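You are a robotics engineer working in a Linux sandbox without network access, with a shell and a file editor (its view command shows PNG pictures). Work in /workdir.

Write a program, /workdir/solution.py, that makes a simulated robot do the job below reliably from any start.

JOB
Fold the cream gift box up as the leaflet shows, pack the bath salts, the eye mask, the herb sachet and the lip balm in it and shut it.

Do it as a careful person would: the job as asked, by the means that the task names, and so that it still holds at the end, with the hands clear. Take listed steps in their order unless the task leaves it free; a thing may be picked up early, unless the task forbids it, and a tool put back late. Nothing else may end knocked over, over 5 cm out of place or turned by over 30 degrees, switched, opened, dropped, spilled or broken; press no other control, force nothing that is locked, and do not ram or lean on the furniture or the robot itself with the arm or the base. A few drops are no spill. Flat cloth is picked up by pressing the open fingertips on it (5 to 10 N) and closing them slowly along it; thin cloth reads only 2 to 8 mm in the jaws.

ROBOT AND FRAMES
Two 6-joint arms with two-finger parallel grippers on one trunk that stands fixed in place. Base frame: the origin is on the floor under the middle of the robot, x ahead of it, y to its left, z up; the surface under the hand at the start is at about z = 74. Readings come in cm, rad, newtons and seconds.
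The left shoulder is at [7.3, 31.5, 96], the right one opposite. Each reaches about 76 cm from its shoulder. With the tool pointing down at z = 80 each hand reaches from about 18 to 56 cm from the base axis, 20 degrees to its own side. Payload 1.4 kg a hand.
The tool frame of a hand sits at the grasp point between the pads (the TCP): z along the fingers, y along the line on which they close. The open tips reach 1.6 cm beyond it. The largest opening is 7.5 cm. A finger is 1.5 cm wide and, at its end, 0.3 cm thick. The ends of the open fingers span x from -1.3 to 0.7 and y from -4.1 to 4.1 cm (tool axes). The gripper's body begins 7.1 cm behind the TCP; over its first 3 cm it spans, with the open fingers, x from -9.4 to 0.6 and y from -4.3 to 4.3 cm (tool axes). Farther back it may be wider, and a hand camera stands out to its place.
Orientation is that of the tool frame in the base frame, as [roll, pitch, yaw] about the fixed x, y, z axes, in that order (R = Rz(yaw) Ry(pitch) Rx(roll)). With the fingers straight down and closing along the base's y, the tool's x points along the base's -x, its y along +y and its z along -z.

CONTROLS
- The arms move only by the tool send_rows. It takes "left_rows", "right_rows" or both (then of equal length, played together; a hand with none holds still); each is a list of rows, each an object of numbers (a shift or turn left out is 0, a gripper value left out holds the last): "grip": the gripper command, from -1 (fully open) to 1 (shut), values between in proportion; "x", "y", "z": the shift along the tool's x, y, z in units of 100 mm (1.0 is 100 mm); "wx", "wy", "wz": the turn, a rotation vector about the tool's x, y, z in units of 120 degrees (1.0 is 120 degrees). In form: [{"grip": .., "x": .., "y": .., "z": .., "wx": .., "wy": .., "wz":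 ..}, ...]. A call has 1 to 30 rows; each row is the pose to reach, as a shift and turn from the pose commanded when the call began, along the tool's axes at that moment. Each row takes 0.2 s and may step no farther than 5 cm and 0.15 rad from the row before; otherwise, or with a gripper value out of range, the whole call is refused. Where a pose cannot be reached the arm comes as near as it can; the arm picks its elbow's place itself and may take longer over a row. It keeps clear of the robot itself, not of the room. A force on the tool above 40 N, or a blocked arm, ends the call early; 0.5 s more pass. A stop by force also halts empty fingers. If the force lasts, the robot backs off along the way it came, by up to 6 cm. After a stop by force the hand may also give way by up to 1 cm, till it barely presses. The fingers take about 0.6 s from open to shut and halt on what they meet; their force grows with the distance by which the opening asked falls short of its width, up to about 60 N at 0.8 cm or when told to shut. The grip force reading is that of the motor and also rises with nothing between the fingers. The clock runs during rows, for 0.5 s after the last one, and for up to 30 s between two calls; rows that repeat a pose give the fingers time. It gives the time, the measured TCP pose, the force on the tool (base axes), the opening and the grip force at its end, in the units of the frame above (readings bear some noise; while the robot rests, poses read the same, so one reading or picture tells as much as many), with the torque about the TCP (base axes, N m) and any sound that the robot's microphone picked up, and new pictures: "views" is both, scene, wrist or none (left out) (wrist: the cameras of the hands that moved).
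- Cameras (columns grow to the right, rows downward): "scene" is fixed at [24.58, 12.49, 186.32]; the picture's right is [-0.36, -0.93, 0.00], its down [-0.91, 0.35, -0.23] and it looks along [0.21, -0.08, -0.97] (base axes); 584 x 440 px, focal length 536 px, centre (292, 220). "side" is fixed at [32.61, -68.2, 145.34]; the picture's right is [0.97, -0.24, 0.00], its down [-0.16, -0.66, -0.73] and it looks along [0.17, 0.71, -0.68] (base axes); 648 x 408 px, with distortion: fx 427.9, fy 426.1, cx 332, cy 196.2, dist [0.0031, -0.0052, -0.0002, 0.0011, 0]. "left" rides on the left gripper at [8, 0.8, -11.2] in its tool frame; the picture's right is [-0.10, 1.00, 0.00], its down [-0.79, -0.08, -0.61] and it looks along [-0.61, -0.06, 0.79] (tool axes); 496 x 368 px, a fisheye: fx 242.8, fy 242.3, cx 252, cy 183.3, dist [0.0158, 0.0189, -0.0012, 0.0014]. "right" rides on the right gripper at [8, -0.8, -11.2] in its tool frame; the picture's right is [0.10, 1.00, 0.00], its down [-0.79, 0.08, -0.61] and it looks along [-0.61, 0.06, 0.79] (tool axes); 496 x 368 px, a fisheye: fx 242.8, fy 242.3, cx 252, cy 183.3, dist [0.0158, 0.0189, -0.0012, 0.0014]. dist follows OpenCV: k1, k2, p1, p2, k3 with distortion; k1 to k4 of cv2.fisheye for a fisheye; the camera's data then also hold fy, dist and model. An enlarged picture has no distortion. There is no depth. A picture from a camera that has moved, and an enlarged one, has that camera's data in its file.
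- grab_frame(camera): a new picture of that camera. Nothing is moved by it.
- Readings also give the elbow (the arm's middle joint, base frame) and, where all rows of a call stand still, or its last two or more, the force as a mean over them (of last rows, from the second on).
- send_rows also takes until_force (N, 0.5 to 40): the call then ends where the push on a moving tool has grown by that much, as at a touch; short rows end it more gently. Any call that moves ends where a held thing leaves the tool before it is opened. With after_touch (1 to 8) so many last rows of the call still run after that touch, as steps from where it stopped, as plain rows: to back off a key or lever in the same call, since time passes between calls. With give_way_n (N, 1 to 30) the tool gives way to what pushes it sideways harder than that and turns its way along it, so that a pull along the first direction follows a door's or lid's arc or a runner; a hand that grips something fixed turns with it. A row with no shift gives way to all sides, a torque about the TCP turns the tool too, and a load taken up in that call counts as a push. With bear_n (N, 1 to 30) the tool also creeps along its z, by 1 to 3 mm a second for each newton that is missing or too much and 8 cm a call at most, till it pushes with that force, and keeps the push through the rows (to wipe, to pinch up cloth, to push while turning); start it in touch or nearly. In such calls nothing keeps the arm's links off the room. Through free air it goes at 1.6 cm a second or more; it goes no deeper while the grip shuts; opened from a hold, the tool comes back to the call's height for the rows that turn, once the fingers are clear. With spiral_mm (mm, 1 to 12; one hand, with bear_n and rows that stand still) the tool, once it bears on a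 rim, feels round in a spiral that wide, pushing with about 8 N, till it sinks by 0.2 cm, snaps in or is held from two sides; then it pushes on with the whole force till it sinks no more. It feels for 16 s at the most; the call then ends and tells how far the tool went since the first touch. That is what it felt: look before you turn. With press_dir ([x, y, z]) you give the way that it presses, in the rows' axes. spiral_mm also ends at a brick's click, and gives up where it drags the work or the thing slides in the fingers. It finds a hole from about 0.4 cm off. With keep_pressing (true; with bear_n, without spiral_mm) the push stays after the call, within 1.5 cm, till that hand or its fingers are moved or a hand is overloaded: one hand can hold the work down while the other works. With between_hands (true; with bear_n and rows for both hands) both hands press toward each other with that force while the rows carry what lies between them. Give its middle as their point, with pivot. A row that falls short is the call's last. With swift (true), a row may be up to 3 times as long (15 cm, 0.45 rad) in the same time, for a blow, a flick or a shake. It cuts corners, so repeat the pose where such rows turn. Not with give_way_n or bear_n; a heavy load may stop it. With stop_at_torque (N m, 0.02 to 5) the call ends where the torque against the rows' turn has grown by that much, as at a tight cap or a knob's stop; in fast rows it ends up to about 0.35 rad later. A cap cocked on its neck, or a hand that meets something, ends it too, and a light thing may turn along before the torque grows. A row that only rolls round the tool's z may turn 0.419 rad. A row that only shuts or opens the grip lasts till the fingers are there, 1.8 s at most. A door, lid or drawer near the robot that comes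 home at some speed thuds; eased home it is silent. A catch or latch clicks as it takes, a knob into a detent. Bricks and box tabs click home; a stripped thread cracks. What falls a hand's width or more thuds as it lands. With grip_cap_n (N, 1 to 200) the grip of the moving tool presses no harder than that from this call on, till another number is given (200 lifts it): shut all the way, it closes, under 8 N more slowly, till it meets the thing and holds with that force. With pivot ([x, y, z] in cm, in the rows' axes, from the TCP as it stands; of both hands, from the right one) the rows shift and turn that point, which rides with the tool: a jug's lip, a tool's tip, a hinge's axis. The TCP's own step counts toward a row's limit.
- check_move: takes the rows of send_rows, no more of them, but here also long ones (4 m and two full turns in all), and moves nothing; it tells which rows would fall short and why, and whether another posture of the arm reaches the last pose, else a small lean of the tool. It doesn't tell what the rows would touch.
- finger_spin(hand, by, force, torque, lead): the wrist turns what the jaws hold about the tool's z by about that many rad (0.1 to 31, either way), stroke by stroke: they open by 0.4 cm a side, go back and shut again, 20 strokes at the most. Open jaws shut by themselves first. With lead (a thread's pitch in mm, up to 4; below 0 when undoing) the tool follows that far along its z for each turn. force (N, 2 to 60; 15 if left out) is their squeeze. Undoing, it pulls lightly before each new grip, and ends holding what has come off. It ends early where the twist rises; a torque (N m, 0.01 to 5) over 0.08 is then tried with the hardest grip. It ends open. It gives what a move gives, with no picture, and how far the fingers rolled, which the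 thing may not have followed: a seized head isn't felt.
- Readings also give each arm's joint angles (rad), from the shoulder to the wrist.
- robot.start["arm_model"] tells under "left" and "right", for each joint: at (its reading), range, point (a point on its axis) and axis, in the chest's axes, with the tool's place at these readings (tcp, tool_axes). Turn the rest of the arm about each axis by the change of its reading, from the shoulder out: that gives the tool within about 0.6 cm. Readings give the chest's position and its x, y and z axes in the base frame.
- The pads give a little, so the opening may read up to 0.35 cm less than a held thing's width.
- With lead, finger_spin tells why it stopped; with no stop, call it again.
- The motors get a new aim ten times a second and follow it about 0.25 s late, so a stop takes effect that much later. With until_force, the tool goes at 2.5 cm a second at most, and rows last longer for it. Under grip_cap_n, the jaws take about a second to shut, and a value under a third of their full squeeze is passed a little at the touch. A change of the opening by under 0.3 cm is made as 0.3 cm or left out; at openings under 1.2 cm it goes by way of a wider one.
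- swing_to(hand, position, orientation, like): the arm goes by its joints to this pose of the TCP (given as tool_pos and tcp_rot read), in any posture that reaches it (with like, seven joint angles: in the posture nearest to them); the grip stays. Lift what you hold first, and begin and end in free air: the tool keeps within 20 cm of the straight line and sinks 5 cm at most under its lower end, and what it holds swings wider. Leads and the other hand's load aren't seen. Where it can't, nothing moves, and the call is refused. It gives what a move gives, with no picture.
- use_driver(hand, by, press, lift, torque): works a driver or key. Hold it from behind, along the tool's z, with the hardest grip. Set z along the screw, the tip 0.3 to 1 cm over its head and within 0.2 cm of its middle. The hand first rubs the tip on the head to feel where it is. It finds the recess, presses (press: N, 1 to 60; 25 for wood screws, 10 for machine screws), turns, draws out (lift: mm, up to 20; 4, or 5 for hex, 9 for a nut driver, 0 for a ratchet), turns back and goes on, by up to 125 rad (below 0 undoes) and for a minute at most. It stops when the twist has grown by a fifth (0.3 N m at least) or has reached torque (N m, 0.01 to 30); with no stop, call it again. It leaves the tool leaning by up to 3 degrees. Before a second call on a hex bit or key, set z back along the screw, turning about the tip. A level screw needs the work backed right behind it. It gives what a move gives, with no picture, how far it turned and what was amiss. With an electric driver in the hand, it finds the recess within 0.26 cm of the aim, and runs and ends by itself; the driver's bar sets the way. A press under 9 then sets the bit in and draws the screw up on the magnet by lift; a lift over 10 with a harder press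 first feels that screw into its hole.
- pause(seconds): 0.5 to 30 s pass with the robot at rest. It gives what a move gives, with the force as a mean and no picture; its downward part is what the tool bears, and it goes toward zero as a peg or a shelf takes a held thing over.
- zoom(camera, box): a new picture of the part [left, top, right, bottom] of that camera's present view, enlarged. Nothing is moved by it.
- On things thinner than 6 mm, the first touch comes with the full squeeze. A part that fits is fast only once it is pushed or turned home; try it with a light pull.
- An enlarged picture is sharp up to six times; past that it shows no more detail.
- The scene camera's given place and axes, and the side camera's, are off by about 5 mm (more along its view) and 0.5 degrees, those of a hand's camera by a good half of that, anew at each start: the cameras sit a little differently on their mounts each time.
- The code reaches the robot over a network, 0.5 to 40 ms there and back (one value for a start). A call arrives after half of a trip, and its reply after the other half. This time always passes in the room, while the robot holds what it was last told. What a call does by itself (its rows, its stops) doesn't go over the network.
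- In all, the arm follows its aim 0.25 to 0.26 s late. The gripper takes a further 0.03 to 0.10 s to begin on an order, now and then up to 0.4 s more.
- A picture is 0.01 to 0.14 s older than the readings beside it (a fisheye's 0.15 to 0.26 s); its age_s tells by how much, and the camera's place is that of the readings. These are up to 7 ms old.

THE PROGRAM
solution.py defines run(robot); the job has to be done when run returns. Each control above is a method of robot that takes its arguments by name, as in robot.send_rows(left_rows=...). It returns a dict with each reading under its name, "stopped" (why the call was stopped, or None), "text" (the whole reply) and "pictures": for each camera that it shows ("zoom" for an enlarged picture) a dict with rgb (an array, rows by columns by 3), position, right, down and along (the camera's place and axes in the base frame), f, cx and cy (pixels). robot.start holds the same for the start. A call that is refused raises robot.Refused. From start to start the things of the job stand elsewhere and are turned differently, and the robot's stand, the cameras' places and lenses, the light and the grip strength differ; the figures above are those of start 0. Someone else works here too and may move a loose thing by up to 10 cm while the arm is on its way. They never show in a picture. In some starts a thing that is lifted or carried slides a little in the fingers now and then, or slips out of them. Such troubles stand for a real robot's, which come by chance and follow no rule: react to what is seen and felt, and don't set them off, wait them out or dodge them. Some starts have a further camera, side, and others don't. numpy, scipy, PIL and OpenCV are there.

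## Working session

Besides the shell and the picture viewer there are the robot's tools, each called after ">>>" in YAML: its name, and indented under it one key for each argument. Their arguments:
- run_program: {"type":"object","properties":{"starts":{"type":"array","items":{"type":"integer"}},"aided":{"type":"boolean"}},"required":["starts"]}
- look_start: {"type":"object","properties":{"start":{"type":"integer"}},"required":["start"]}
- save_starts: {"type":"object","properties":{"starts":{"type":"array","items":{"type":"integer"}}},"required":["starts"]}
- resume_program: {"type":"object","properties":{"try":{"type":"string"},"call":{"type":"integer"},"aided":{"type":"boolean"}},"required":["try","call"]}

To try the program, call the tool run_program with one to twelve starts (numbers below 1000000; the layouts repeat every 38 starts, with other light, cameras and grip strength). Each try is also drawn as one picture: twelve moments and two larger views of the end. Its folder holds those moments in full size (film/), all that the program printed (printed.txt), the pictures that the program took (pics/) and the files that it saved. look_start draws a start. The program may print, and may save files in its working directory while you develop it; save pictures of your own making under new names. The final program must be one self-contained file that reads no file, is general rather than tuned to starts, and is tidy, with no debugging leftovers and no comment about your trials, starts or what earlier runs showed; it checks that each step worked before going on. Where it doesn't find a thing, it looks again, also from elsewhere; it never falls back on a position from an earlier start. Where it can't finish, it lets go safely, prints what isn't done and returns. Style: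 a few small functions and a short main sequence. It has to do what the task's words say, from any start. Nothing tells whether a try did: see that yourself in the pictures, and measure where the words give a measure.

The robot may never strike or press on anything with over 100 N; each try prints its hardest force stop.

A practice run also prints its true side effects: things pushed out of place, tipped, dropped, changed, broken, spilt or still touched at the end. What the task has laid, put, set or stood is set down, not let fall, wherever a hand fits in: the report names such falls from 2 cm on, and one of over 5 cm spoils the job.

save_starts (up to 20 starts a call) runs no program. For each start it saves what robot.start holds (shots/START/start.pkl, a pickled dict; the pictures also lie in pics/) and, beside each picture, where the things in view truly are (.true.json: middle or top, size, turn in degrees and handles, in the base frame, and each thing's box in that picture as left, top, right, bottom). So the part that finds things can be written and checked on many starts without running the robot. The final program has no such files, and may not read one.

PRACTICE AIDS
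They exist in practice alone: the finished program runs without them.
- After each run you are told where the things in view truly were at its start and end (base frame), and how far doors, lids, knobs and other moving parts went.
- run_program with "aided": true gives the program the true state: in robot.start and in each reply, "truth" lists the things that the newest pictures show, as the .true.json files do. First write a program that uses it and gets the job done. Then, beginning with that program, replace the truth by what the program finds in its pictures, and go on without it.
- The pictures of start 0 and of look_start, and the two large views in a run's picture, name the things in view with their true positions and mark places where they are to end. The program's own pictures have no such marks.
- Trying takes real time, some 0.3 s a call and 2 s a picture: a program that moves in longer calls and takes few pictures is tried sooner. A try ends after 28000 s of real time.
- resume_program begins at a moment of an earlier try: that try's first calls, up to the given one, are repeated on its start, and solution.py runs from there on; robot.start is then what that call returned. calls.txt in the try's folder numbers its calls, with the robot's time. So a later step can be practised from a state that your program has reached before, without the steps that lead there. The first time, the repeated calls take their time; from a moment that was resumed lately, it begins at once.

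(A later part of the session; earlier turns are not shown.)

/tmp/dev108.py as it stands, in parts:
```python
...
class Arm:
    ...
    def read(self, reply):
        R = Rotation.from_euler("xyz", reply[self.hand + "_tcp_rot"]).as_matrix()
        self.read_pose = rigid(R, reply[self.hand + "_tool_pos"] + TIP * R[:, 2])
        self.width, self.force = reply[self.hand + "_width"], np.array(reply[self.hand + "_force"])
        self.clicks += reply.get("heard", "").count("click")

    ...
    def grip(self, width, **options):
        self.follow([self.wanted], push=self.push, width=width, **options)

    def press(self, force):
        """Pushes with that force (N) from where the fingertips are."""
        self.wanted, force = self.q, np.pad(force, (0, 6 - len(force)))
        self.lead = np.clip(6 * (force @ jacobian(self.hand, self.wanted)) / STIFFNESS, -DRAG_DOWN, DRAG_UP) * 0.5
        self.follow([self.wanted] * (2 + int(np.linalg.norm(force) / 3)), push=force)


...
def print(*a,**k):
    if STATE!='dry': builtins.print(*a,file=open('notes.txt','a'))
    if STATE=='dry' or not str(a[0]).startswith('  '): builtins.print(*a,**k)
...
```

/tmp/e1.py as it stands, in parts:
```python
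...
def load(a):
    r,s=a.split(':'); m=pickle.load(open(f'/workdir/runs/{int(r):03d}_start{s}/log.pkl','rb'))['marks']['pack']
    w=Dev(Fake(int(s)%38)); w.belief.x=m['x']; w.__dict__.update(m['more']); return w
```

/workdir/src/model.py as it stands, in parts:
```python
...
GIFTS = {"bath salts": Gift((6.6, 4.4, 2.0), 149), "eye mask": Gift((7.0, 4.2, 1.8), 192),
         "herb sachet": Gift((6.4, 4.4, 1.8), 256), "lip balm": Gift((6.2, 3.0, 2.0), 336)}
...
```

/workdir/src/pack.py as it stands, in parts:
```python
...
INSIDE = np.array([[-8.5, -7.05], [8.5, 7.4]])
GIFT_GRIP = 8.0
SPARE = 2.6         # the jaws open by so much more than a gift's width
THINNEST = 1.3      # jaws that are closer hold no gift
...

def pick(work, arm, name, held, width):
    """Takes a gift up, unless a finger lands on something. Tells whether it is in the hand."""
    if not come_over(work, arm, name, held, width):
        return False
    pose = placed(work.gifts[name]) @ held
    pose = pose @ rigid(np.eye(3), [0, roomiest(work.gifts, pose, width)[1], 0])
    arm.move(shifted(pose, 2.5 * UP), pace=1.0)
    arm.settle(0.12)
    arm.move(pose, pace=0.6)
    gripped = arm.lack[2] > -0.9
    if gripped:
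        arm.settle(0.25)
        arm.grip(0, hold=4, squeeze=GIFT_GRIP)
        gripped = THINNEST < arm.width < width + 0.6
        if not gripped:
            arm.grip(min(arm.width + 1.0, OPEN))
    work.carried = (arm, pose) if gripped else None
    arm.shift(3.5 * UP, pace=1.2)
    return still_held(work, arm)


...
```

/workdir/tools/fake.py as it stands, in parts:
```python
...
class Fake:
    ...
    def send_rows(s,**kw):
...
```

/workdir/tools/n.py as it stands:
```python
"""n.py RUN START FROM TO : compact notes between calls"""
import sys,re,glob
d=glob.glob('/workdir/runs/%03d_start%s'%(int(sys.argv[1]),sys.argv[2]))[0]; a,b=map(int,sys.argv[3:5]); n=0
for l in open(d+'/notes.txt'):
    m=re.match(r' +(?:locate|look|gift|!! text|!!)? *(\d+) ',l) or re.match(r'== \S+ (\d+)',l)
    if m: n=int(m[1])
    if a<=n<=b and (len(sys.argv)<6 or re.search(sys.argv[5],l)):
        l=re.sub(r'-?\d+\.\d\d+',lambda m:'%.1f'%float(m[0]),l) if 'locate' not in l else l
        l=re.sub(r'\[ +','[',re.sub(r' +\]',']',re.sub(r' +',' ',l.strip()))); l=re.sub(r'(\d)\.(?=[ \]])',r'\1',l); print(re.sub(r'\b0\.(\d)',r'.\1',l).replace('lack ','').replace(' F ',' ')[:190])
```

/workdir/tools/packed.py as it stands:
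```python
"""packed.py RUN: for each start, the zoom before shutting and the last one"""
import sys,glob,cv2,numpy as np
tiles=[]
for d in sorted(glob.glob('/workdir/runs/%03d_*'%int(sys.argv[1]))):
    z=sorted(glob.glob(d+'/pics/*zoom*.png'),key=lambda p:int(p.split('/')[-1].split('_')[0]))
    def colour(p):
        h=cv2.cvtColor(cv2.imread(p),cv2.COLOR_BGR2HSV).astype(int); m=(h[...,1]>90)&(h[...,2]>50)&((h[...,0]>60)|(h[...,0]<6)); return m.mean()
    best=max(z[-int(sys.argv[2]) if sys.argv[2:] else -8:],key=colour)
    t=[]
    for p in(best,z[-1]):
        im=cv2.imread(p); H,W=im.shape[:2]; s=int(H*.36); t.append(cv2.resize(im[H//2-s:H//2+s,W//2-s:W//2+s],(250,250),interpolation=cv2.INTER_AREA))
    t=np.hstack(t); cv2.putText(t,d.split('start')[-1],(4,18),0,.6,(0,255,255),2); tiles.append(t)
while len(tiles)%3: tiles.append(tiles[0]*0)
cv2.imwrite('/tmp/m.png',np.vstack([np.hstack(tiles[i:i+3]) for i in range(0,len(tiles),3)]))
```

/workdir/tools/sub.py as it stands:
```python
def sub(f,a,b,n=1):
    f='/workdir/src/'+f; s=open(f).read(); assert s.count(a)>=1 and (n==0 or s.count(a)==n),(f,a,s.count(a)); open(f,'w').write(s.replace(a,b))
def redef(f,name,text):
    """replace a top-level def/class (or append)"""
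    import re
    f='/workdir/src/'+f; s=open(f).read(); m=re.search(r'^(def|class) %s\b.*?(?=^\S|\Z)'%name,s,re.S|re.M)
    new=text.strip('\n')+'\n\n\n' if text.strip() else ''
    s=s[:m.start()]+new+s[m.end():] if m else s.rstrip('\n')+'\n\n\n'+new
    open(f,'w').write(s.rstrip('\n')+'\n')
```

>>> resume_program:
  try: "108_start536"
  call: 640

```text
start 536: the program ran to its end; ended at 1338 s after 240 calls; force stops 0; side effects: gift board is still touched; picture: runs/122_start536/film.png
truly, at the start (base frame, cm): cream gift box middle [52.8, -7.5, 74.1], turned 157.0 degrees; bath salts middle [52.0, 25.0, 76.2], turned -54.0 degrees; cream gift box inside top [52.7, -7.7, 74.3], turned 157.0 degrees; eye mask middle [58.7, 28.7, 76.1], turned -59.0 degrees; herb sachet middle [71.4, 37.0, 76.1], turned -60.0 degrees; lip balm middle [64.8, 33.2, 76.2], turned -53.0 degrees; cream gift box right back ear middle [38.5, -12.6, 74.1], turned to 0.0 degrees (shut 90.0, open 0.0); cream gift box right side middle [42.6, -3.1, 74.1], turned to 0.0 degrees (shut 90.0, open 0.0); cream gift box right lid wing middle [35.4, -22.4, 74.1], turned to 0.0 degrees (shut 90.0, open 0.0); cream gift box back wall middle [48.7, -17.0, 74.1], turned to -0.0 degrees (shut 90.0, open 0.0); cream gift box right front ear middle [46.8, 6.5, 74.1], turned to -0.0 degrees (shut 90.0, open 0.0); cream gift box lid middle [44.8, -26.1, 74.1], turned to 0.0 degrees (shut 90.0, open 0.0); cream gift box front wall middle [56.9, 2.0, 74.1], turned to -0.0 degrees (shut 90.0, open 0.0); cream gift box wall top middle [58.0, 4.6, 74.1], turned to -0.0 degrees (shut 90.0, open 0.0); cream gift box lid flap middle [41.1, -34.7, 74.1], turned to 0.0 degrees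 (shut 90.0, open 0.0); cream gift box left back ear middle [58.9, -21.4, 74.1], turned to 0.0 degrees (shut 90.0, open 0.0)
truly, at the end (base frame, cm): cream gift box middle [41.6, -9.1, 74.1], turned 139.0 degrees; bath salts middle [36.8, -9.0, 75.3], turned -41.0 degrees; cream gift box inside top [41.5, -9.3, 74.3], turned 139.0 degrees; eye mask middle [42.7, -13.8, 75.2], turned -41.0 degrees; herb sachet middle [61.3, 29.5, 76.1], turned -61.0 degrees; lip balm middle [40.9, -4.5, 75.3], turned -42.0 degrees; gift board middle [61.7, 31.1, 74.6], turned -57.0 degrees; cream gift box lid flap middle [26.2, -26.9, 86.9], turned to 59.9 degrees (shut 90.0, open 0.0); cream gift box left lid wing middle [36.5, -27.6, 81.7], turned to 89.0 degrees (shut 90.0, open 0.0); cream gift box lid middle [29.6, -22.9, 80.1], turned to 27.6 degrees (shut 90.0, open 0.0); cream gift box right lid wing middle [24.1, -16.8, 81.7], turned to 88.6 degrees (shut 90.0, open 0.0); cream gift box left back ear middle [41.0, -19.0, 76.7], turned to 84.1 degrees (shut 90.0, open 0.0); cream gift box back wall middle [34.9, -16.9, 74.7], turned to 13.2 degrees (shut 90.0, open 0.0); cream gift box front wall middle [46.9, -3.2, 76.6], turned to 89.5 degrees (shut 90.0, open 0.0); cream gift box wall top middle [46.6, -3.4, 79.1], turned to 80.3 degrees (shut 90.0, open 0.0); cream gift box inner wall middle [46.4, -3.7, 76.8], turned to 98.8 degrees (shut 90.0, open 0.0)
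truly, parts that move: cream gift box right back ear turns from 90 (shut) to 0 (open) degrees: 0 at the start, 0 to 0 on the way, 0 at the end; cream gift box right side turns from 90 (shut) to 0 (open) degrees: 0 at the start, 0 to 0 on the way, 0 at the end; cream gift box right lid wing turns from 90 (shut) to 0 (open) degrees: 0 at the start, 0 to 88.6 on the way, 88.6 at the end; cream gift box back wall turns from 90 (shut) to 0 (open) degrees: -0 at the start, -0 to 13.2 on the way, 13.2 at the end; cream gift box right front ear turns from 90 (shut) to 0 (open) degrees: -0 at the start, -0 to -0 on the way, -0 at the end; cream gift box lid turns from 90 (shut) to 0 (open) degrees: 0 at the start, 0 to 27.6 on the way, 27.6 at the end; cream gift box front wall turns from 90 (shut) to 0 (open) degrees: -0 at the start, -0 to 89.5 on the way, 89.5 at the end; cream gift box wall top turns from 90 (shut) to 0 (open) degrees: -0 at the start, -0 to 80.3 on the way, 80.3 at the end
['stopped', 'text', 'every row is in reach', 'pictures'] ['stopped', 'text', 'taken', 'pictures']
1 (1.1, 5.98) (2.1, 4.47) (3.1, 2.99) (4.1, 1.48) (5.1, 0.0) (6.1, 0.0) (7.1, 0.0) (8.1, 0.0) (9.1, 0.0)
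2 (1.0, 6.27) (2.0, 4.76) (3.0, 3.28) (4.0, 1.77) (5.0, 0.0) (6.0, 0.0) (7.0, 0.0) (8.0, 0.0) (9.0, 0.0)
4 (0.9, 6.29) (1.9, 4.81) (2.9, 3.3) (3.9, 1.79) (4.9, 0.0) (5.9, 0.0) (6.9, 0.0) (7.9, 0.0) (8.9, 0.0)
5.5 (0.9, 6.29) (1.9, 4.81) (2.9, 3.3) (3.9, 1.79) (4.9, 0.0) (5.9, 0.0) (6.9, 0.0) (7.9, 0.0) (8.9, 0.0)
7.5 (0.9, 6.27) (1.9, 4.76) (2.9, 3.28) (3.9, 1.77) (4.9, 0.0) (5.9, 0.0) (7.0, 0.0) (8.0, 0.0) (9.0, 0.0)
8 (0.9, 6.29) (1.9, 4.81) (2.9, 3.3) (3.9, 1.79) (4.9, 0.0) (5.9, 0.0) (6.9, 0.0) (7.9, 0.0) (8.9, 0.0)
10 (0.9, 6.19) (1.9, 4.68) (2.9, 3.2) (3.9, 1.69) (4.9, 0.0) (5.9, 0.0) (6.9, 0.0) (7.9, 0.0) (8.9, 0.0)
5.5 0.35 0.06 0.05 0.03 0.02 -0.09 0.1 -0.02 0.08 -0.04 0.05 -0.07 0.03 0.01 0.1
5.5 0.6 -0.04 -0.05 0.03 -0.08 0.01 0.02 0.01 -0.0 -0.01 -0.03 -0.04 -0.15 0.03 -0.08
5.5 1.5 0.04 0.03 0.01 0.0 0.04 -0.08 -0.09 -0.0 -0.01 0.02 0.01 -0.0 -0.02 -0.13
200 0.35 0.04 0.03 0.01 0.0 -0.01 -0.03 -0.04 0.05 0.04 0.02 0.01 -0.0 -0.02 -0.03
200 0.6 0.04 0.03 0.01 0.0 -0.01 -0.03 -0.04 0.05 0.04 0.02 0.01 -0.0 -0.02 -0.03
200 1.5 0.04 0.03 0.01 0.0 -0.01 -0.03 -0.04 0.05 0.04 0.02 0.01 -0.0 -0.02 -0.03
```

```bash
cd /workdir && cat > solution.py <<'E'
def run(robot):
    import numpy as np
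    g=lambda w:{'grip':float(1-2*w/7.5)}
    rng=np.random.default_rng(2)
    first=None
    for cap,n in ((3,25),(5,40),(8,40),(10,20),(12,20),(14,10),(17,10)):
        out=[];free=[]
        for k in range(n):
            o=robot.send_rows(left_rows=[g(rng.uniform(5.6,6.2))]*2, grip_cap_n=cap)
            r=robot.send_rows(left_rows=[g(0)]*5, grip_cap_n=cap)
            out.append(r['left_finger_force']); free.append(r['left_width']+.012*r['left_finger_force'])
            if free[-1]<4.25: break
        print(cap,len(out),np.percentile(out,[0,25,50,75,100]).round(1),np.percentile(free,[0,50,100]).round(2))
        if free[-1]<4.25: print('dent',o['left_width'],r['clock']-o['clock'],r['left_width'],r['left_finger_force'],r.get('heard')); return
E
```

```text
(no output)
```

>>> resume_program:
  try: "108_start535"
  call: 635

```text
start 535: the program ran to its end; ended at 1247 s after 54 calls; force stops 0; side effects: gift sachet is still touched; picture: runs/123_start535/film.png
truly, at the start (base frame, cm): cream gift box middle [48.0, -33.8, 74.1], turned 162.0 degrees; bath salts middle [39.9, 4.1, 76.2], turned -27.0 degrees; cream gift box inside top [47.9, -34.0, 74.3], turned 162.0 degrees; eye mask middle [44.0, 10.6, 76.1], turned -32.0 degrees; herb sachet middle [51.5, 23.8, 76.1], turned -33.0 degrees; lip balm middle [47.4, 17.4, 76.2], turned -26.0 degrees; cream gift box right front ear middle [40.6, -20.5, 74.1], turned to -0.0 degrees (shut 90.0, open 0.0); cream gift box right side middle [37.4, -30.5, 74.1], turned to 0.0 degrees (shut 90.0, open 0.0); cream gift box wall top middle [52.0, -21.3, 74.1], turned to -0.0 degrees (shut 90.0, open 0.0); cream gift box front wall middle [51.1, -24.0, 74.1], turned to -0.0 degrees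 (shut 90.0, open 0.0); cream gift box inner wall middle [52.8, -18.7, 74.1], turned to 0.0 degrees (shut 90.0, open 0.0); cream gift box right back ear middle [34.3, -40.3, 74.1], turned to 0.0 degrees (shut 90.0, open 0.0); cream gift box back wall middle [44.8, -43.7, 74.1], turned to -0.0 degrees (shut 90.0, open 0.0); gift board middle [45.6, 14.1, 74.6], turned -30.0 degrees; cream gift box left front ear middle [61.7, -27.2, 74.1], turned to -0.0 degrees (shut 90.0, open 0.0); cream gift box right lid wing middle [32.1, -50.4, 74.1], turned to 0.0 degrees (shut 90.0, open 0.0)
truly, at the end (base frame, cm): cream gift box middle [39.7, -12.7, 74.1], turned 141.0 degrees; bath salts middle [44.0, -13.0, 75.3], turned -39.0 degrees; cream gift box inside top [39.6, -12.9, 74.3], turned 141.0 degrees; eye mask middle [40.6, -17.5, 75.2], turned -39.0 degrees; herb sachet middle [51.4, 23.5, 76.1], turned -31.0 degrees; lip balm middle [47.4, 17.3, 76.2], turned -26.0 degrees; gift board middle [45.5, 14.0, 74.6], turned -30.0 degrees; cream gift box lid flap middle [25.1, -30.9, 87.3], turned to 62.8 degrees (shut 90.0, open 0.0); cream gift box left lid wing middle [35.4, -31.3, 82.2], turned to 89.3 degrees (shut 90.0, open 0.0); cream gift box lid middle [28.3, -26.9, 80.6], turned to 21.9 degrees (shut 90.0, open 0.0); cream gift box right lid wing middle [22.5, -21.0, 82.2], turned to 87.9 degrees (shut 90.0, open 0.0); cream gift box right front ear middle [39.9, -3.2, 76.6], turned to 89.6 degrees (shut 90.0, open 0.0); cream gift box left back ear middle [39.4, -22.6, 76.6], turned to 83.5 degrees (shut 90.0, open 0.0); cream gift box back wall middle [33.3, -20.7, 74.9], turned to 18.8 degrees (shut 90.0, open 0.0); cream gift box front wall middle [44.7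, -6.6, 76.6], turned to 89.5 degrees (shut 90.0, open 0.0); cream gift box wall top middle [44.4, -6.8, 79.1], turned to 80.3 degrees (shut 90.0, open 0.0)
truly, parts that move: cream gift box right front ear turns from 90 (shut) to 0 (open) degrees: -0 at the start, -14.3 to 144.4 on the way, 89.6 at the end; cream gift box right side turns from 90 (shut) to 0 (open) degrees: 0 at the start, 0 to 141.4 on the way, 89.1 at the end; cream gift box wall top turns from 90 (shut) to 0 (open) degrees: -0 at the start, -0.3 to 80.7 on the way, 80.3 at the end; cream gift box front wall turns from 90 (shut) to 0 (open) degrees: -0 at the start, -5.7 to 90.6 on the way, 89.5 at the end; cream gift box inner wall turns from 90 (shut) to 0 (open) degrees: 0 at the start, 0 to 122.4 on the way, 98.8 at the end; cream gift box right back ear turns from 90 (shut) to 0 (open) degrees: 0 at the start, -14.3 to 145.5 on the way, 84.4 at the end; cream gift box back wall turns from 90 (shut) to 0 (open) degrees: -0 at the start, -1.6 to 79.6 on the way, 18.8 at the end; cream gift box left front ear turns from 90 (shut) to 0 (open) degrees: -0 at the start, -12 to 147.3 on the way, 89.6 at the end
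3 25 [2.6 4.  6.3 7.  8.1] [4.26 4.3  4.36]
5 2 [5.7 5.8 5.8 5.9 6. ] [4.25 4.25 4.25]
dent 5.88 2.7000000000000455 4.18 5.7 None
```

>>> resume_program:
  try: "108_start577"
  call: 655

```text
start 577: the program ran to its end; ended at 1267 s after 70 calls; force stops 0; side effects: gift sachet is still touched; picture: runs/124_start577/film.png
truly, at the start (base frame, cm): cream gift box middle [51.0, -16.0, 74.1], turned 176.0 degrees; bath salts middle [51.1, 16.9, 76.2], turned -62.0 degrees; cream gift box inside top [51.0, -16.2, 74.3], turned 176.0 degrees; eye mask middle [58.2, 19.7, 76.1], turned -67.0 degrees; herb sachet middle [71.9, 26.2, 76.1], turned -68.0 degrees; lip balm middle [64.9, 23.3, 76.2], turned -61.0 degrees; cream gift box right side middle [40.0, -15.2, 74.1], turned to 0.0 degrees (shut 90.0, open 0.0); cream gift box right front ear middle [40.7, -4.7, 74.1], turned to -0.0 degrees (shut 90.0, open 0.0); cream gift box right back ear middle [39.2, -25.5, 74.1], turned to 0.0 degrees (shut 90.0, open 0.0); cream gift box front wall middle [51.8, -5.7, 74.1], turned to -0.0 degrees (shut 90.0, open 0.0); gift board middle [61.4, 21.7, 74.6], turned -65.0 degrees; cream gift box wall top middle [52.0, -2.9, 74.1], turned to -0.0 degrees (shut 90.0, open 0.0); cream gift box inner wall middle [52.2, -0.1, 74.1], turned to 0.0 degrees (shut 90.0, open 0.0); cream gift box back wall middle [50.3, -26.4, 74.1], turned to -0.0 degrees (shut 90.0, open 0.0); cream gift box right lid wing middle [39.5, -35.8, 74.1], turned to 0.0 degrees (shut 90.0, open 0.0); cream gift box lid middle [49.6, -36.2, 74.1], turned to 0.0 degrees (shut 90.0, open 0.0)
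truly, at the end (base frame, cm): cream gift box middle [41.2, -9.2, 74.1], turned 138.0 degrees; bath salts middle [35.7, -8.9, 75.3], turned -42.0 degrees; cream gift box inside top [41.0, -9.4, 74.3], turned 138.0 degrees; eye mask middle [42.2, -14.0, 75.2], turned -43.0 degrees; herb sachet middle [57.4, 18.7, 76.1], turned -66.0 degrees; lip balm middle [46.4, -9.9, 75.3], turned -42.0 degrees; gift board middle [61.4, 21.7, 74.6], turned -65.0 degrees; cream gift box lid flap middle [25.2, -26.7, 86.8], turned to 59.2 degrees (shut 90.0, open 0.0); cream gift box left lid wing middle [35.5, -27.6, 81.7], turned to 88.4 degrees (shut 90.0, open 0.0); cream gift box right front ear middle [42.0, 0.3, 76.7], turned to 89.8 degrees (shut 90.0, open 0.0); cream gift box lid middle [28.8, -22.8, 80.0], turned to 26.7 degrees (shut 90.0, open 0.0); cream gift box front wall middle [46.5, -3.4, 76.6], turned to 89.5 degrees (shut 90.0, open 0.0); cream gift box wall top middle [46.3, -3.6, 79.1], turned to 80.2 degrees (shut 90.0, open 0.0); cream gift box inner wall middle [46.0, -3.9, 76.8], turned to 98.9 degrees (shut 90.0, open 0.0); cream gift box left front ear middle [50.5, -7.5, 76.7], turned to 89.6 degrees (shut 90.0, open 0.0); cream gift box right lid wing middle [23.3, -16.5, 81.7], turned to 87.9 degrees (shut 90.0, open 0.0)
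truly, parts that move: cream gift box right side turns from 90 (shut) to 0 (open) degrees: 0 at the start, -0.2 to 138.4 on the way, 88.7 at the end; cream gift box right front ear turns from 90 (shut) to 0 (open) degrees: -0 at the start, -8.1 to 148.8 on the way, 89.8 at the end; cream gift box right back ear turns from 90 (shut) to 0 (open) degrees: 0 at the start, -8.1 to 147.8 on the way, 85.8 at the end; cream gift box front wall turns from 90 (shut) to 0 (open) degrees: -0 at the start, -2.7 to 90.6 on the way, 89.5 at the end; cream gift box wall top turns from 90 (shut) to 0 (open) degrees: -0 at the start, -0.2 to 80.3 on the way, 80.2 at the end; cream gift box inner wall turns from 90 (shut) to 0 (open) degrees: 0 at the start, 0 to 122.6 on the way, 98.9 at the end; cream gift box back wall turns from 90 (shut) to 0 (open) degrees: -0 at the start, -1.6 to 79.3 on the way, 13.3 at the end; cream gift box right lid wing turns from 90 (shut) to 0 (open) degrees: 0 at the start, 0 to 151.8 on the way, 87.9 at the end
3 25 [2.3 4.1 5.6 6.2 7.3] [4.26 4.32 4.41]
5 10 [3.3 6.2 7.5 8.5 8.6] [4.24 4.26 4.28]
dent 5.98 2.599999999999909 4.15 7.5 None
```

```bash
cd /workdir && cat > solution.py <<'E'
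def run(robot):
    import numpy as np
    g=lambda w:{'grip':float(1-2*w/7.5)}
    rng=np.random.default_rng(1)
    for cap,ask,n in ((6,4.15,12),(8,4.15,12),(10,4.15,12),(10,4.1,8),(10,4.05,6),(10,4.0,6),(10,3.95,6)):
        out=[]
        for k in range(n):
            o=robot.send_rows(left_rows=[g(rng.uniform(6,7))]*2, grip_cap_n=cap)
            r=robot.send_rows(left_rows=[g(ask)]*5, grip_cap_n=cap)
            out.append(f"{r['left_width']}/{r['left_finger_force']:.0f}"+'!'*bool(r.get('heard')))
        print(cap,ask,*out)
        if '!' in ''.join(out): return
E
```

```text
(no output)
```

>>> resume_program:
  try: "108_start536"
  call: 640

```text
start 536: the program ran to its end; ended at 1275 s after 88 calls; force stops 0; side effects: gift sachet broken; picture: runs/125_start536/film.png
truly, at the start (base frame, cm): cream gift box middle [52.8, -7.5, 74.1], turned 157.0 degrees; bath salts middle [52.0, 25.0, 76.2], turned -54.0 degrees; cream gift box inside top [52.7, -7.7, 74.3], turned 157.0 degrees; eye mask middle [58.7, 28.7, 76.1], turned -59.0 degrees; herb sachet middle [71.4, 37.0, 76.1], turned -60.0 degrees; lip balm middle [64.8, 33.2, 76.2], turned -53.0 degrees; cream gift box right back ear middle [38.5, -12.6, 74.1], turned to 0.0 degrees (shut 90.0, open 0.0); cream gift box right side middle [42.6, -3.1, 74.1], turned to 0.0 degrees (shut 90.0, open 0.0); cream gift box right lid wing middle [35.4, -22.4, 74.1], turned to 0.0 degrees (shut 90.0, open 0.0); cream gift box back wall middle [48.7, -17.0, 74.1], turned to -0.0 degrees (shut 90.0, open 0.0); cream gift box right front ear middle [46.8, 6.5, 74.1], turned to -0.0 degrees (shut 90.0, open 0.0); cream gift box lid middle [44.8, -26.1, 74.1], turned to 0.0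 degrees (shut 90.0, open 0.0); cream gift box front wall middle [56.9, 2.0, 74.1], turned to -0.0 degrees (shut 90.0, open 0.0); cream gift box wall top middle [58.0, 4.6, 74.1], turned to -0.0 degrees (shut 90.0, open 0.0); cream gift box lid flap middle [41.1, -34.7, 74.1], turned to 0.0 degrees (shut 90.0, open 0.0); cream gift box left back ear middle [58.9, -21.4, 74.1], turned to 0.0 degrees (shut 90.0, open 0.0)
truly, at the end (base frame, cm): cream gift box middle [41.6, -9.1, 74.1], turned 139.0 degrees; bath salts middle [36.8, -9.0, 75.3], turned -41.0 degrees; cream gift box inside top [41.5, -9.3, 74.3], turned 139.0 degrees; eye mask middle [42.7, -13.8, 75.2], turned -41.0 degrees; herb sachet middle [61.7, 29.5, 76.1], turned -60.0 degrees; lip balm middle [40.9, -4.5, 75.3], turned -42.0 degrees; gift board middle [61.6, 31.1, 74.6], turned -57.0 degrees; cream gift box lid flap middle [26.2, -26.9, 86.9], turned to 59.9 degrees (shut 90.0, open 0.0); cream gift box left lid wing middle [36.5, -27.6, 81.7], turned to 89.0 degrees (shut 90.0, open 0.0); cream gift box lid middle [29.6, -22.9, 80.1], turned to 27.6 degrees (shut 90.0, open 0.0); cream gift box right lid wing middle [24.1, -16.8, 81.7], turned to 88.6 degrees (shut 90.0, open 0.0); cream gift box left back ear middle [41.0, -19.0, 76.7], turned to 84.1 degrees (shut 90.0, open 0.0); cream gift box back wall middle [34.9, -16.9, 74.7], turned to 13.2 degrees (shut 90.0, open 0.0); cream gift box front wall middle [46.9, -3.2, 76.6], turned to 89.5 degrees (shut 90.0, open 0.0); cream gift box wall top middle [46.6, -3.4, 79.1], turned to 80.3 degrees (shut 90.0, open 0.0); cream gift box inner wall middle [46.4, -3.7, 76.8], turned to 98.8 degrees (shut 90.0, open 0.0)
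truly, parts that move: cream gift box right back ear turns from 90 (shut) to 0 (open) degrees: 0 at the start, 0 to 0 on the way, 0 at the end; cream gift box right side turns from 90 (shut) to 0 (open) degrees: 0 at the start, 0 to 0 on the way, 0 at the end; cream gift box right lid wing turns from 90 (shut) to 0 (open) degrees: 0 at the start, 0 to 88.6 on the way, 88.6 at the end; cream gift box back wall turns from 90 (shut) to 0 (open) degrees: -0 at the start, -0 to 13.2 on the way, 13.2 at the end; cream gift box right front ear turns from 90 (shut) to 0 (open) degrees: -0 at the start, -0 to -0 on the way, -0 at the end; cream gift box lid turns from 90 (shut) to 0 (open) degrees: 0 at the start, 0 to 27.6 on the way, 27.6 at the end; cream gift box front wall turns from 90 (shut) to 0 (open) degrees: -0 at the start, -0 to 89.5 on the way, 89.5 at the end; cream gift box wall top turns from 90 (shut) to 0 (open) degrees: -0 at the start, -0 to 80.3 on the way, 80.3 at the end
6 4.15 4.29/5 4.19/3 4.13/8 4.11/9 4.19/4 4.11/10 4.11/12 4.13/8 4.16/6 4.11/9 4.16/7 4.08/11
8 4.15 4.11/9 4.19/4 4.11/10 4.32/0 4.32/0 4.32/0 4.19/4 4.19/4 4.16/5 4.11/10 4.32/0 4.32/0
10 4.15 4.32/0 4.11/10 4.32/0 4.11/9 4.32/0 4.16/6 4.11/11 4.16/6 4.11/9 4.32/0 4.11/8 4.11/10
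10 4.1 4.11/9 4.08/0! 4.08/0 4.03/0 4.24/0 4.16/0 4.16/0 4.16/0
```

>>> resume_program:
  try: "108_start577"
  call: 655

```text
start 577: the program ran to its end; ended at 1182 s after 24 calls; force stops 0; side effects: gift sachet broken; picture: runs/126_start577/film.png
truly, at the start (base frame, cm): cream gift box middle [51.0, -16.0, 74.1], turned 176.0 degrees; bath salts middle [51.1, 16.9, 76.2], turned -62.0 degrees; cream gift box inside top [51.0, -16.2, 74.3], turned 176.0 degrees; eye mask middle [58.2, 19.7, 76.1], turned -67.0 degrees; herb sachet middle [71.9, 26.2, 76.1], turned -68.0 degrees; lip balm middle [64.9, 23.3, 76.2], turned -61.0 degrees; cream gift box right side middle [40.0, -15.2, 74.1], turned to 0.0 degrees (shut 90.0, open 0.0); cream gift box right front ear middle [40.7, -4.7, 74.1], turned to -0.0 degrees (shut 90.0, open 0.0); cream gift box right back ear middle [39.2, -25.5, 74.1], turned to 0.0 degrees (shut 90.0, open 0.0); cream gift box front wall middle [51.8, -5.7, 74.1], turned to -0.0 degrees (shut 90.0, open 0.0); gift board middle [61.4, 21.7, 74.6], turned -65.0 degrees; cream gift box wall top middle [52.0, -2.9, 74.1], turned to -0.0 degrees (shut 90.0, open 0.0); cream gift box inner wall middle [52.2, -0.1, 74.1], turned to 0.0 degrees (shut 90.0, open 0.0); cream gift box back wall middle [50.3, -26.4, 74.1], turned to -0.0 degrees (shut 90.0, open 0.0); cream gift box right lid wing middle [39.5, -35.8, 74.1], turned to 0.0 degrees (shut 90.0, open 0.0); cream gift box lid middle [49.6, -36.2, 74.1], turned to 0.0 degrees (shut 90.0, open 0.0)
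truly, at the end (base frame, cm): cream gift box middle [41.2, -9.2, 74.1], turned 138.0 degrees; bath salts middle [35.7, -8.9, 75.3], turned -42.0 degrees; cream gift box inside top [41.0, -9.4, 74.3], turned 138.0 degrees; eye mask middle [42.2, -14.0, 75.2], turned -43.0 degrees; herb sachet middle [57.2, 18.8, 76.1], turned -65.0 degrees; lip balm middle [46.4, -9.9, 75.3], turned -42.0 degrees; gift board middle [61.4, 21.7, 74.6], turned -65.0 degrees; cream gift box lid flap middle [25.2, -26.7, 86.8], turned to 59.2 degrees (shut 90.0, open 0.0); cream gift box left lid wing middle [35.5, -27.6, 81.7], turned to 88.4 degrees (shut 90.0, open 0.0); cream gift box lid middle [28.8, -22.8, 80.0], turned to 26.7 degrees (shut 90.0, open 0.0); cream gift box front wall middle [46.5, -3.4, 76.6], turned to 89.5 degrees (shut 90.0, open 0.0); cream gift box wall top middle [46.3, -3.6, 79.1], turned to 80.2 degrees (shut 90.0, open 0.0); cream gift box inner wall middle [46.0, -3.9, 76.8], turned to 98.9 degrees (shut 90.0, open 0.0); cream gift box right lid wing middle [23.3, -16.5, 81.7], turned to 87.9 degrees (shut 90.0, open 0.0); cream gift box right side middle [34.7, -3.4, 76.6], turned to 88.7 degrees (shut 90.0, open 0.0); cream gift box left back ear middle [40.2, -19.1, 76.7], turned to 82.6 degrees (shut 90.0, open 0.0)
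truly, parts that move: cream gift box right side turns from 90 (shut) to 0 (open) degrees: 0 at the start, 0 to 88.7 on the way, 88.7 at the end; cream gift box right front ear turns from 90 (shut) to 0 (open) degrees: -0 at the start, -0 to -0 on the way, -0 at the end; cream gift box right back ear turns from 90 (shut) to 0 (open) degrees: 0 at the start, 0 to 0 on the way, 0 at the end; cream gift box front wall turns from 90 (shut) to 0 (open) degrees: -0 at the start, -0 to 89.5 on the way, 89.5 at the end; cream gift box wall top turns from 90 (shut) to 0 (open) degrees: -0 at the start, -0 to 80.2 on the way, 80.2 at the end; cream gift box inner wall turns from 90 (shut) to 0 (open) degrees: 0 at the start, 0 to 98.9 on the way, 98.9 at the end; cream gift box back wall turns from 90 (shut) to 0 (open) degrees: -0 at the start, -0 to -0 on the way, -0 at the end; cream gift box right lid wing turns from 90 (shut) to 0 (open) degrees: 0 at the start, 0 to 87.9 on the way, 87.9 at the end
6 4.15 4.25/7 4.12/0! 4.03/0 4.25/0 4.15/0 4.25/0 4.03/0 4.03/0 4.19/0 4.28/0 4.06/0 4.19/0
```

```bash
cd /workdir && python3 - <<'E'
import pickle,numpy as np
from scipy.spatial.transform import Rotation
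for d,n in (('107_start527',633),('107_start527',646),('107_start527',659),('107_start524',626),('107_start529',609),('104_start388',681),('103_start410',631),('105_start433',576),('104_start415',563),('099_start84',669)):
    L=pickle.load(open(f'runs/{d}/log.pkl','rb'))['log']
    print(d,n)
    for r in L:
        if n-3<=r['n']<=n+1 and 'left_width' in r:
            R=Rotation.from_euler('xyz',r['left_tcp_rot']).as_matrix()
            print('  ',r['n'],r['left_tool_pos'],R[2].round(2),r['left_width'],r['left_finger_force'],r['left_force'],[(t['name'][:4],t['centre'],t['tilt']) for t in r['truth'] if t['name'] in('herb sachet','lip balm','eye mask','bath salts') and np.linalg.norm(np.array(t['centre'])-r['left_tool_pos'])<9] if r['n']==n else '')
E
```

```text
107_start527 633
   630 [42.23, 28.06, 79.61] [-0.52 -0.03 -0.85] 6.93 0.1 [1.5, -0.5, -0.2] 
   631 [41.87, 28.24, 79.39] [-0.52 -0.02 -0.85] 6.93 0.0 [2.8, -1.6, 1.1] 
   632 [41.87, 28.24, 77.08] [-0.52 -0.03 -0.85] 6.92 0.1 [-1.3, -1.8, 5.3] 
   633 [41.77, 28.34, 77.08] [-0.52 -0.02 -0.85] 6.43 7.2 [-1.5, -1.5, 6.4] [('herb', [42.6, 29.2, 76.1], 0), ('lip ', [49.4, 25.8, 76.2], 0)]
   634 [41.68, 28.36, 77.2] [-0.52 -0.01 -0.85] 7.47 0.0 [-1.1, 0.4, -0.5] 
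107_start527 646
   643 [41.72, 28.19, 77.06] [-0.51 -0.02 -0.86] 7.15 0.1 [-7.4, 1.0, 7.0] 
   644 [41.77, 28.26, 77.12] [-0.51 -0.01 -0.86] 7.14 0.0 [-5.1, 0.2, 7.1] 
   645 [41.75, 28.11, 77.09] [-0.52 -0.02 -0.86] 7.13 0.0 [0.0, -0.4, 10.4] 
   646 [41.88, 28.14, 77.07] [-0.52 -0.02 -0.85] 6.68 4.4 [-0.8, -0.8, 6.9] [('herb', [42.5, 29.3, 76.1], 0), ('lip ', [49.4, 25.8, 76.2], 0)]
   647 [41.29, 28.44, 77.25] [-0.53  0.01 -0.85] 7.45 0.2 [-3.0, 0.3, 3.9] 
107_start527 659
   656 [41.76, 28.23, 77.09] [-0.52 -0.02 -0.86] 7.15 0.1 [-4.8, 0.0, 5.4] 
   657 [41.9, 28.08, 77.14] [-0.52 -0.02 -0.85] 7.17 0.1 [-2.5, 1.3, 3.3] 
   658 [42.08, 28.25, 77.13] [-0.53 -0.01 -0.85] 4.26 7.8 [-4.0, 1.4, 5.6] 
   659 [42.39, 28.2, 80.87] [-0.53 -0.04 -0.84] 4.26 8.0 [-3.1, 2.1, -2.7] [('herb', [42.8, 29.3, 79.7], 1), ('lip ', [49.6, 25.7, 76.2], 0)]
   660 [41.04, 26.01, 85.02] [-0.52 -0.03 -0.85] 4.26 7.4 [0.7, 0.2, -2.5] 
107_start524 626
   623 [36.92, 35.8, 76.41] [-0.46  0.01 -0.89] 6.88 0.1 [-3.3, -1.0, 7.3] 
   624 [36.95, 35.64, 76.42] [-0.46  0.01 -0.89] 6.88 0.0 [-7.1, -0.4, 8.0] 
   625 [36.91, 35.76, 76.41] [-0.46  0.01 -0.89] 6.88 0.2 [-6.0, -0.9, 8.8] 
   626 [37.05, 35.79, 76.38] [-0.46  0.01 -0.89] 6.36 5.5 [-4.9, -1.1, 8.3] [('herb', [38.4, 36.5, 76.1], 0), ('lip ', [43.2, 30.6, 76.2], 0)]
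   627 [36.72, 36.08, 76.49] [-0.46  0.03 -0.89] 7.36 0.0 [-2.9, 0.3, 3.1] 
107_start529 609
   606 [32.91, 30.06, 79.42] [-0.52 -0.   -0.85] 6.95 0.1 [0.1, -1.1, 2.7] 
   607 [33.21, 30.15, 79.59] [-0.52 -0.01 -0.85] 6.95 0.1 [-0.7, 0.1, -2.6] 
   608 [33.06, 30.26, 77.04] [-0.52 -0.01 -0.86] 6.95 0.0 [-2.5, 0.9, 5.9] 
   609 [33.04, 30.23, 77.05] [-0.52 -0.01 -0.85] 6.8 7.1 [-1.0, 0.3, 4.8] [('bath', [34.1, 30.8, 76.2], 0), ('eye ', [39.1, 25.1, 76.1], 0)]
   610 [32.81, 30.47, 77.06] [-0.52  0.   -0.86] 7.45 0.0 [-3.1, 0.2, 8.8] 
104_start388 681
   678 [41.8, 27.5, 79.22] [-0.16 -0.05 -0.99] 6.94 0.1 [2.6, 0.8, -1.5] 
   679 [42.18, 27.35, 79.1] [-0.18 -0.04 -0.98] 6.94 0.1 [-6.8, -0.4, 1.0] 
   680 [41.78, 27.44, 76.49] [-0.17 -0.05 -0.98] 6.94 0.1 [-0.3, 0.6, 5.9] 
   681 [41.8, 27.39, 76.5] [-0.17 -0.05 -0.98] 6.46 6.0 [-1.9, -0.5, 6.7] [('herb', [42.8, 26.2, 76.1], 0), ('lip ', [49.4, 29.9, 76.2], 0)]
   682 [41.45, 27.23, 76.57] [-0.17 -0.07 -0.98] 7.42 0.1 [-3.0, 0.1, 7.6] 
103_start410 631
   628 [37.37, 35.76, 76.54] [-0.22  0.   -0.98] 6.88 0.0 [-5.7, 0.4, 4.0] 
   629 [37.35, 35.93, 76.56] [-0.22  0.   -0.98] 6.88 0.0 [-4.2, -1.0, 6.4] 
   630 [37.36, 35.77, 76.56] [-0.22  0.   -0.98] 6.88 0.0 [-4.5, 0.2, 5.2] 
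   631 [37.37, 35.78, 76.56] [-0.22  0.   -0.98] 6.71 6.1 [-4.8, 0.3, 6.6] [('herb', [38.4, 36.5, 76.1], 0), ('lip ', [43.2, 30.7, 76.2], 0)]
   632 [36.91, 36.2, 76.69] [-0.21  0.03 -0.98] 7.47 0.0 [-2.2, 1.5, 4.6] 
105_start433 576
   573 [44.01, 24.86, 79.32] [-0.27 -0.03 -0.96] 6.99 0.0 [-0.8, 0.1, -1.9] 
   574 [43.24, 24.82, 78.89] [-0.26 -0.04 -0.97] 6.99 0.0 [3.5, -0.1, 1.5] 
   575 [43.44, 24.78, 76.73] [-0.26 -0.04 -0.97] 6.98 0.1 [-0.9, 0.0, 4.5] 
   576 [43.42, 24.76, 76.73] [-0.26 -0.04 -0.97] 6.53 5.1 [-0.4, 0.1, 5.2] [('bath', [44.3, 23.8, 76.2], 0), ('eye ', [51.5, 26.5, 76.1], 0)]
   577 [43.05, 24.61, 76.8] [-0.26 -0.06 -0.96] 7.47 0.0 [-1.7, -0.8, 6.9] 
104_start415 563
   560 [33.02, 30.16, 77.02] [-0.51 -0.   -0.86] 6.99 0.2 [-6.4, -0.2, 6.3] 
   561 [33.04, 30.06, 77.03] [-0.51 -0.   -0.86] 6.99 0.0 [-7.3, 2.3, 9.7] 
   562 [33.05, 30.11, 77.04] [-0.51  0.   -0.86] 6.99 0.0 [-7.0, 0.6, 9.8] 
   563 [33.08, 30.39, 77.1] [-0.52  0.01 -0.85] 6.23 6.7 [-6.5, 0.4, 8.8] [('bath', [34.2, 30.8, 76.2], 0), ('eye ', [39.3, 25.1, 76.1], 0)]
   564 [32.75, 30.7, 77.13] [-0.52  0.03 -0.85] 7.14 0.0 [-8.7, 0.5, 13.2] 
099_start84 669
   666 [42.26, 27.62, 79.17] [-0.17 -0.04 -0.99] 6.95 0.1 [-4.5, 0.2, -1.2] 
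   667 [42.1, 27.49, 78.83] [-0.17 -0.03 -0.98] 6.95 0.1 [-0.3, 0.5, -0.7] 
   668 [41.91, 27.41, 76.44] [-0.17 -0.04 -0.99] 6.95 0.0 [0.1, 0.3, 3.3] 
   669 [41.87, 27.37, 76.46] [-0.17 -0.04 -0.99] 6.73 5.0 [-1.2, 0.0, 4.5] [('herb', [42.7, 26.2, 76.1], 0), ('lip ', [49.4, 29.9, 76.2], 0)]
   670 [41.59, 27.3, 76.54] [-0.16 -0.05 -0.99] 7.49 0.1 [-3.1, -1.0, 5.5] 
```

```bash
cd /workdir && sed -n 42,48p src/model.py && python3 - <<'E'
exec(open('/workdir/tools/sub.py').read())
sub('pack.py','GIFT_GRIP = 8.0\n','')
sub('pack.py','''def pick(work, arm, name, held, width):''','''def close_on(arm, width, squeeze):
    """Fingertips that bear on the board don't close, so the hand eases off it. Tells whether the jaws hold that width."""
    for ease in (0, 1, 1):
        arm.press(ease * UP)
        arm.grip(0, hold=4, squeeze=squeeze)
        if arm.width < width + 0.6:
            return arm.width > THINNEST
    return False


def pick(work, arm, name, held, width):''')
sub('pack.py','''        arm.grip(0, hold=4, squeeze=GIFT_GRIP)
        gripped = THINNEST < arm.width < width + 0.6
''','''        gripped = close_on(arm, width, GIFTS[name].squeeze)
''')
E
grep -n "Gift(" src/*.py | cut -c1-200; grep -n "GIFTS\.\(values\|items\)" src/*.py | cut -c1-200; python3 tools/n.py 108 540 660 700; python3 tools/packed.py 108
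```

```text
BOARD = np.array([13.0, 30.0, 1.2])         # the gifts lie in a row along it
Gift = namedtuple("Gift", "size hue")
GIFTS = {"bath salts": Gift((6.6, 4.4, 2.0), 149), "eye mask": Gift((7.0, 4.2, 1.8), 192),
         "herb sachet": Gift((6.4, 4.4, 1.8), 256), "lip balm": Gift((6.2, 3.0, 2.0), 336)}

src/model.py:46:GIFTS = {"bath salts": Gift((6.6, 4.4, 2.0), 149), "eye mask": Gift((7.0, 4.2, 1.8), 192),
src/model.py:47:         "herb sachet": Gift((6.4, 4.4, 1.8), 256), "lip balm": Gift((6.2, 3.0, 2.0), 336)}
locate 668 [.97, .85] moved .1 left [.25 -.1 -.15] off .6 .1 .4
gift 668 herb sachet left [.5 .6] [1.2 -.5 -.1 1.4]
room herb sachet 1.7 [2.9 -3.1 1.1] true [3.8 -3.1 1.2] 0
room herb sachet 1.7 [2.9 -3.1 1.1] true [3.8 -3.1 1.2] 0
gift 670 lip balm left [1.0 .8] [.5 -.2 -0 -.9]
locate 681 [.97, .88] moved .0 left [.07 .12 .11] off .6 .1 .5
in hand lip balm seen [.6 0 -.9] [-.3 0 -1.0] planned [.3 0 -.6] [-.3 0 -1.0] true [.7 -.5 -.5] 1
locate 695 [.97, .86] moved .0 left [.18 .12 -.15] off .6 .1 .5
gift 695 lip balm left [1.2 .8] [.7 -.2 -.6 -.9]
room lip balm 2.6 [2.6 3.3 1.6] true [2.8 3.1 2.2] 17
room lip balm 2.6 [2.6 3.3 1.6] true [2.8 3.1 2.2] 17
== pack 695 t=1280
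== real 1864 cpu 222 [41.7 -9.4 139.5] off .6 .1 .5 | f=90 top=81 inner=98 fE+=90 s+=89 fE-=90 s-=89 b=13 bE+=88 bE-=89 flap=61 lid=25 wing+=87 wing-=89
square 695
locate 697 [.96] moved .0 off .6 .1 .5 bE+=80(88) bE-=73(89)
locate 697 [.97] moved .0 off .6 .1 .5
look 697 expected bE+=74 bE-=74 | off .6 .1 .5 bE+=88(88) bE-=89(89)
squared 697 off .6 .1 .5 bE+=88(88) bE-=89(89)
plan 3.4 at [41.7 -9.4 139.5] right (-2, -12, 1) pin (0, 24, 1) .5s
locate 700 [.96, .96] moved .2 left [.27 -.75 -.19] off .6 -.1 .5
```

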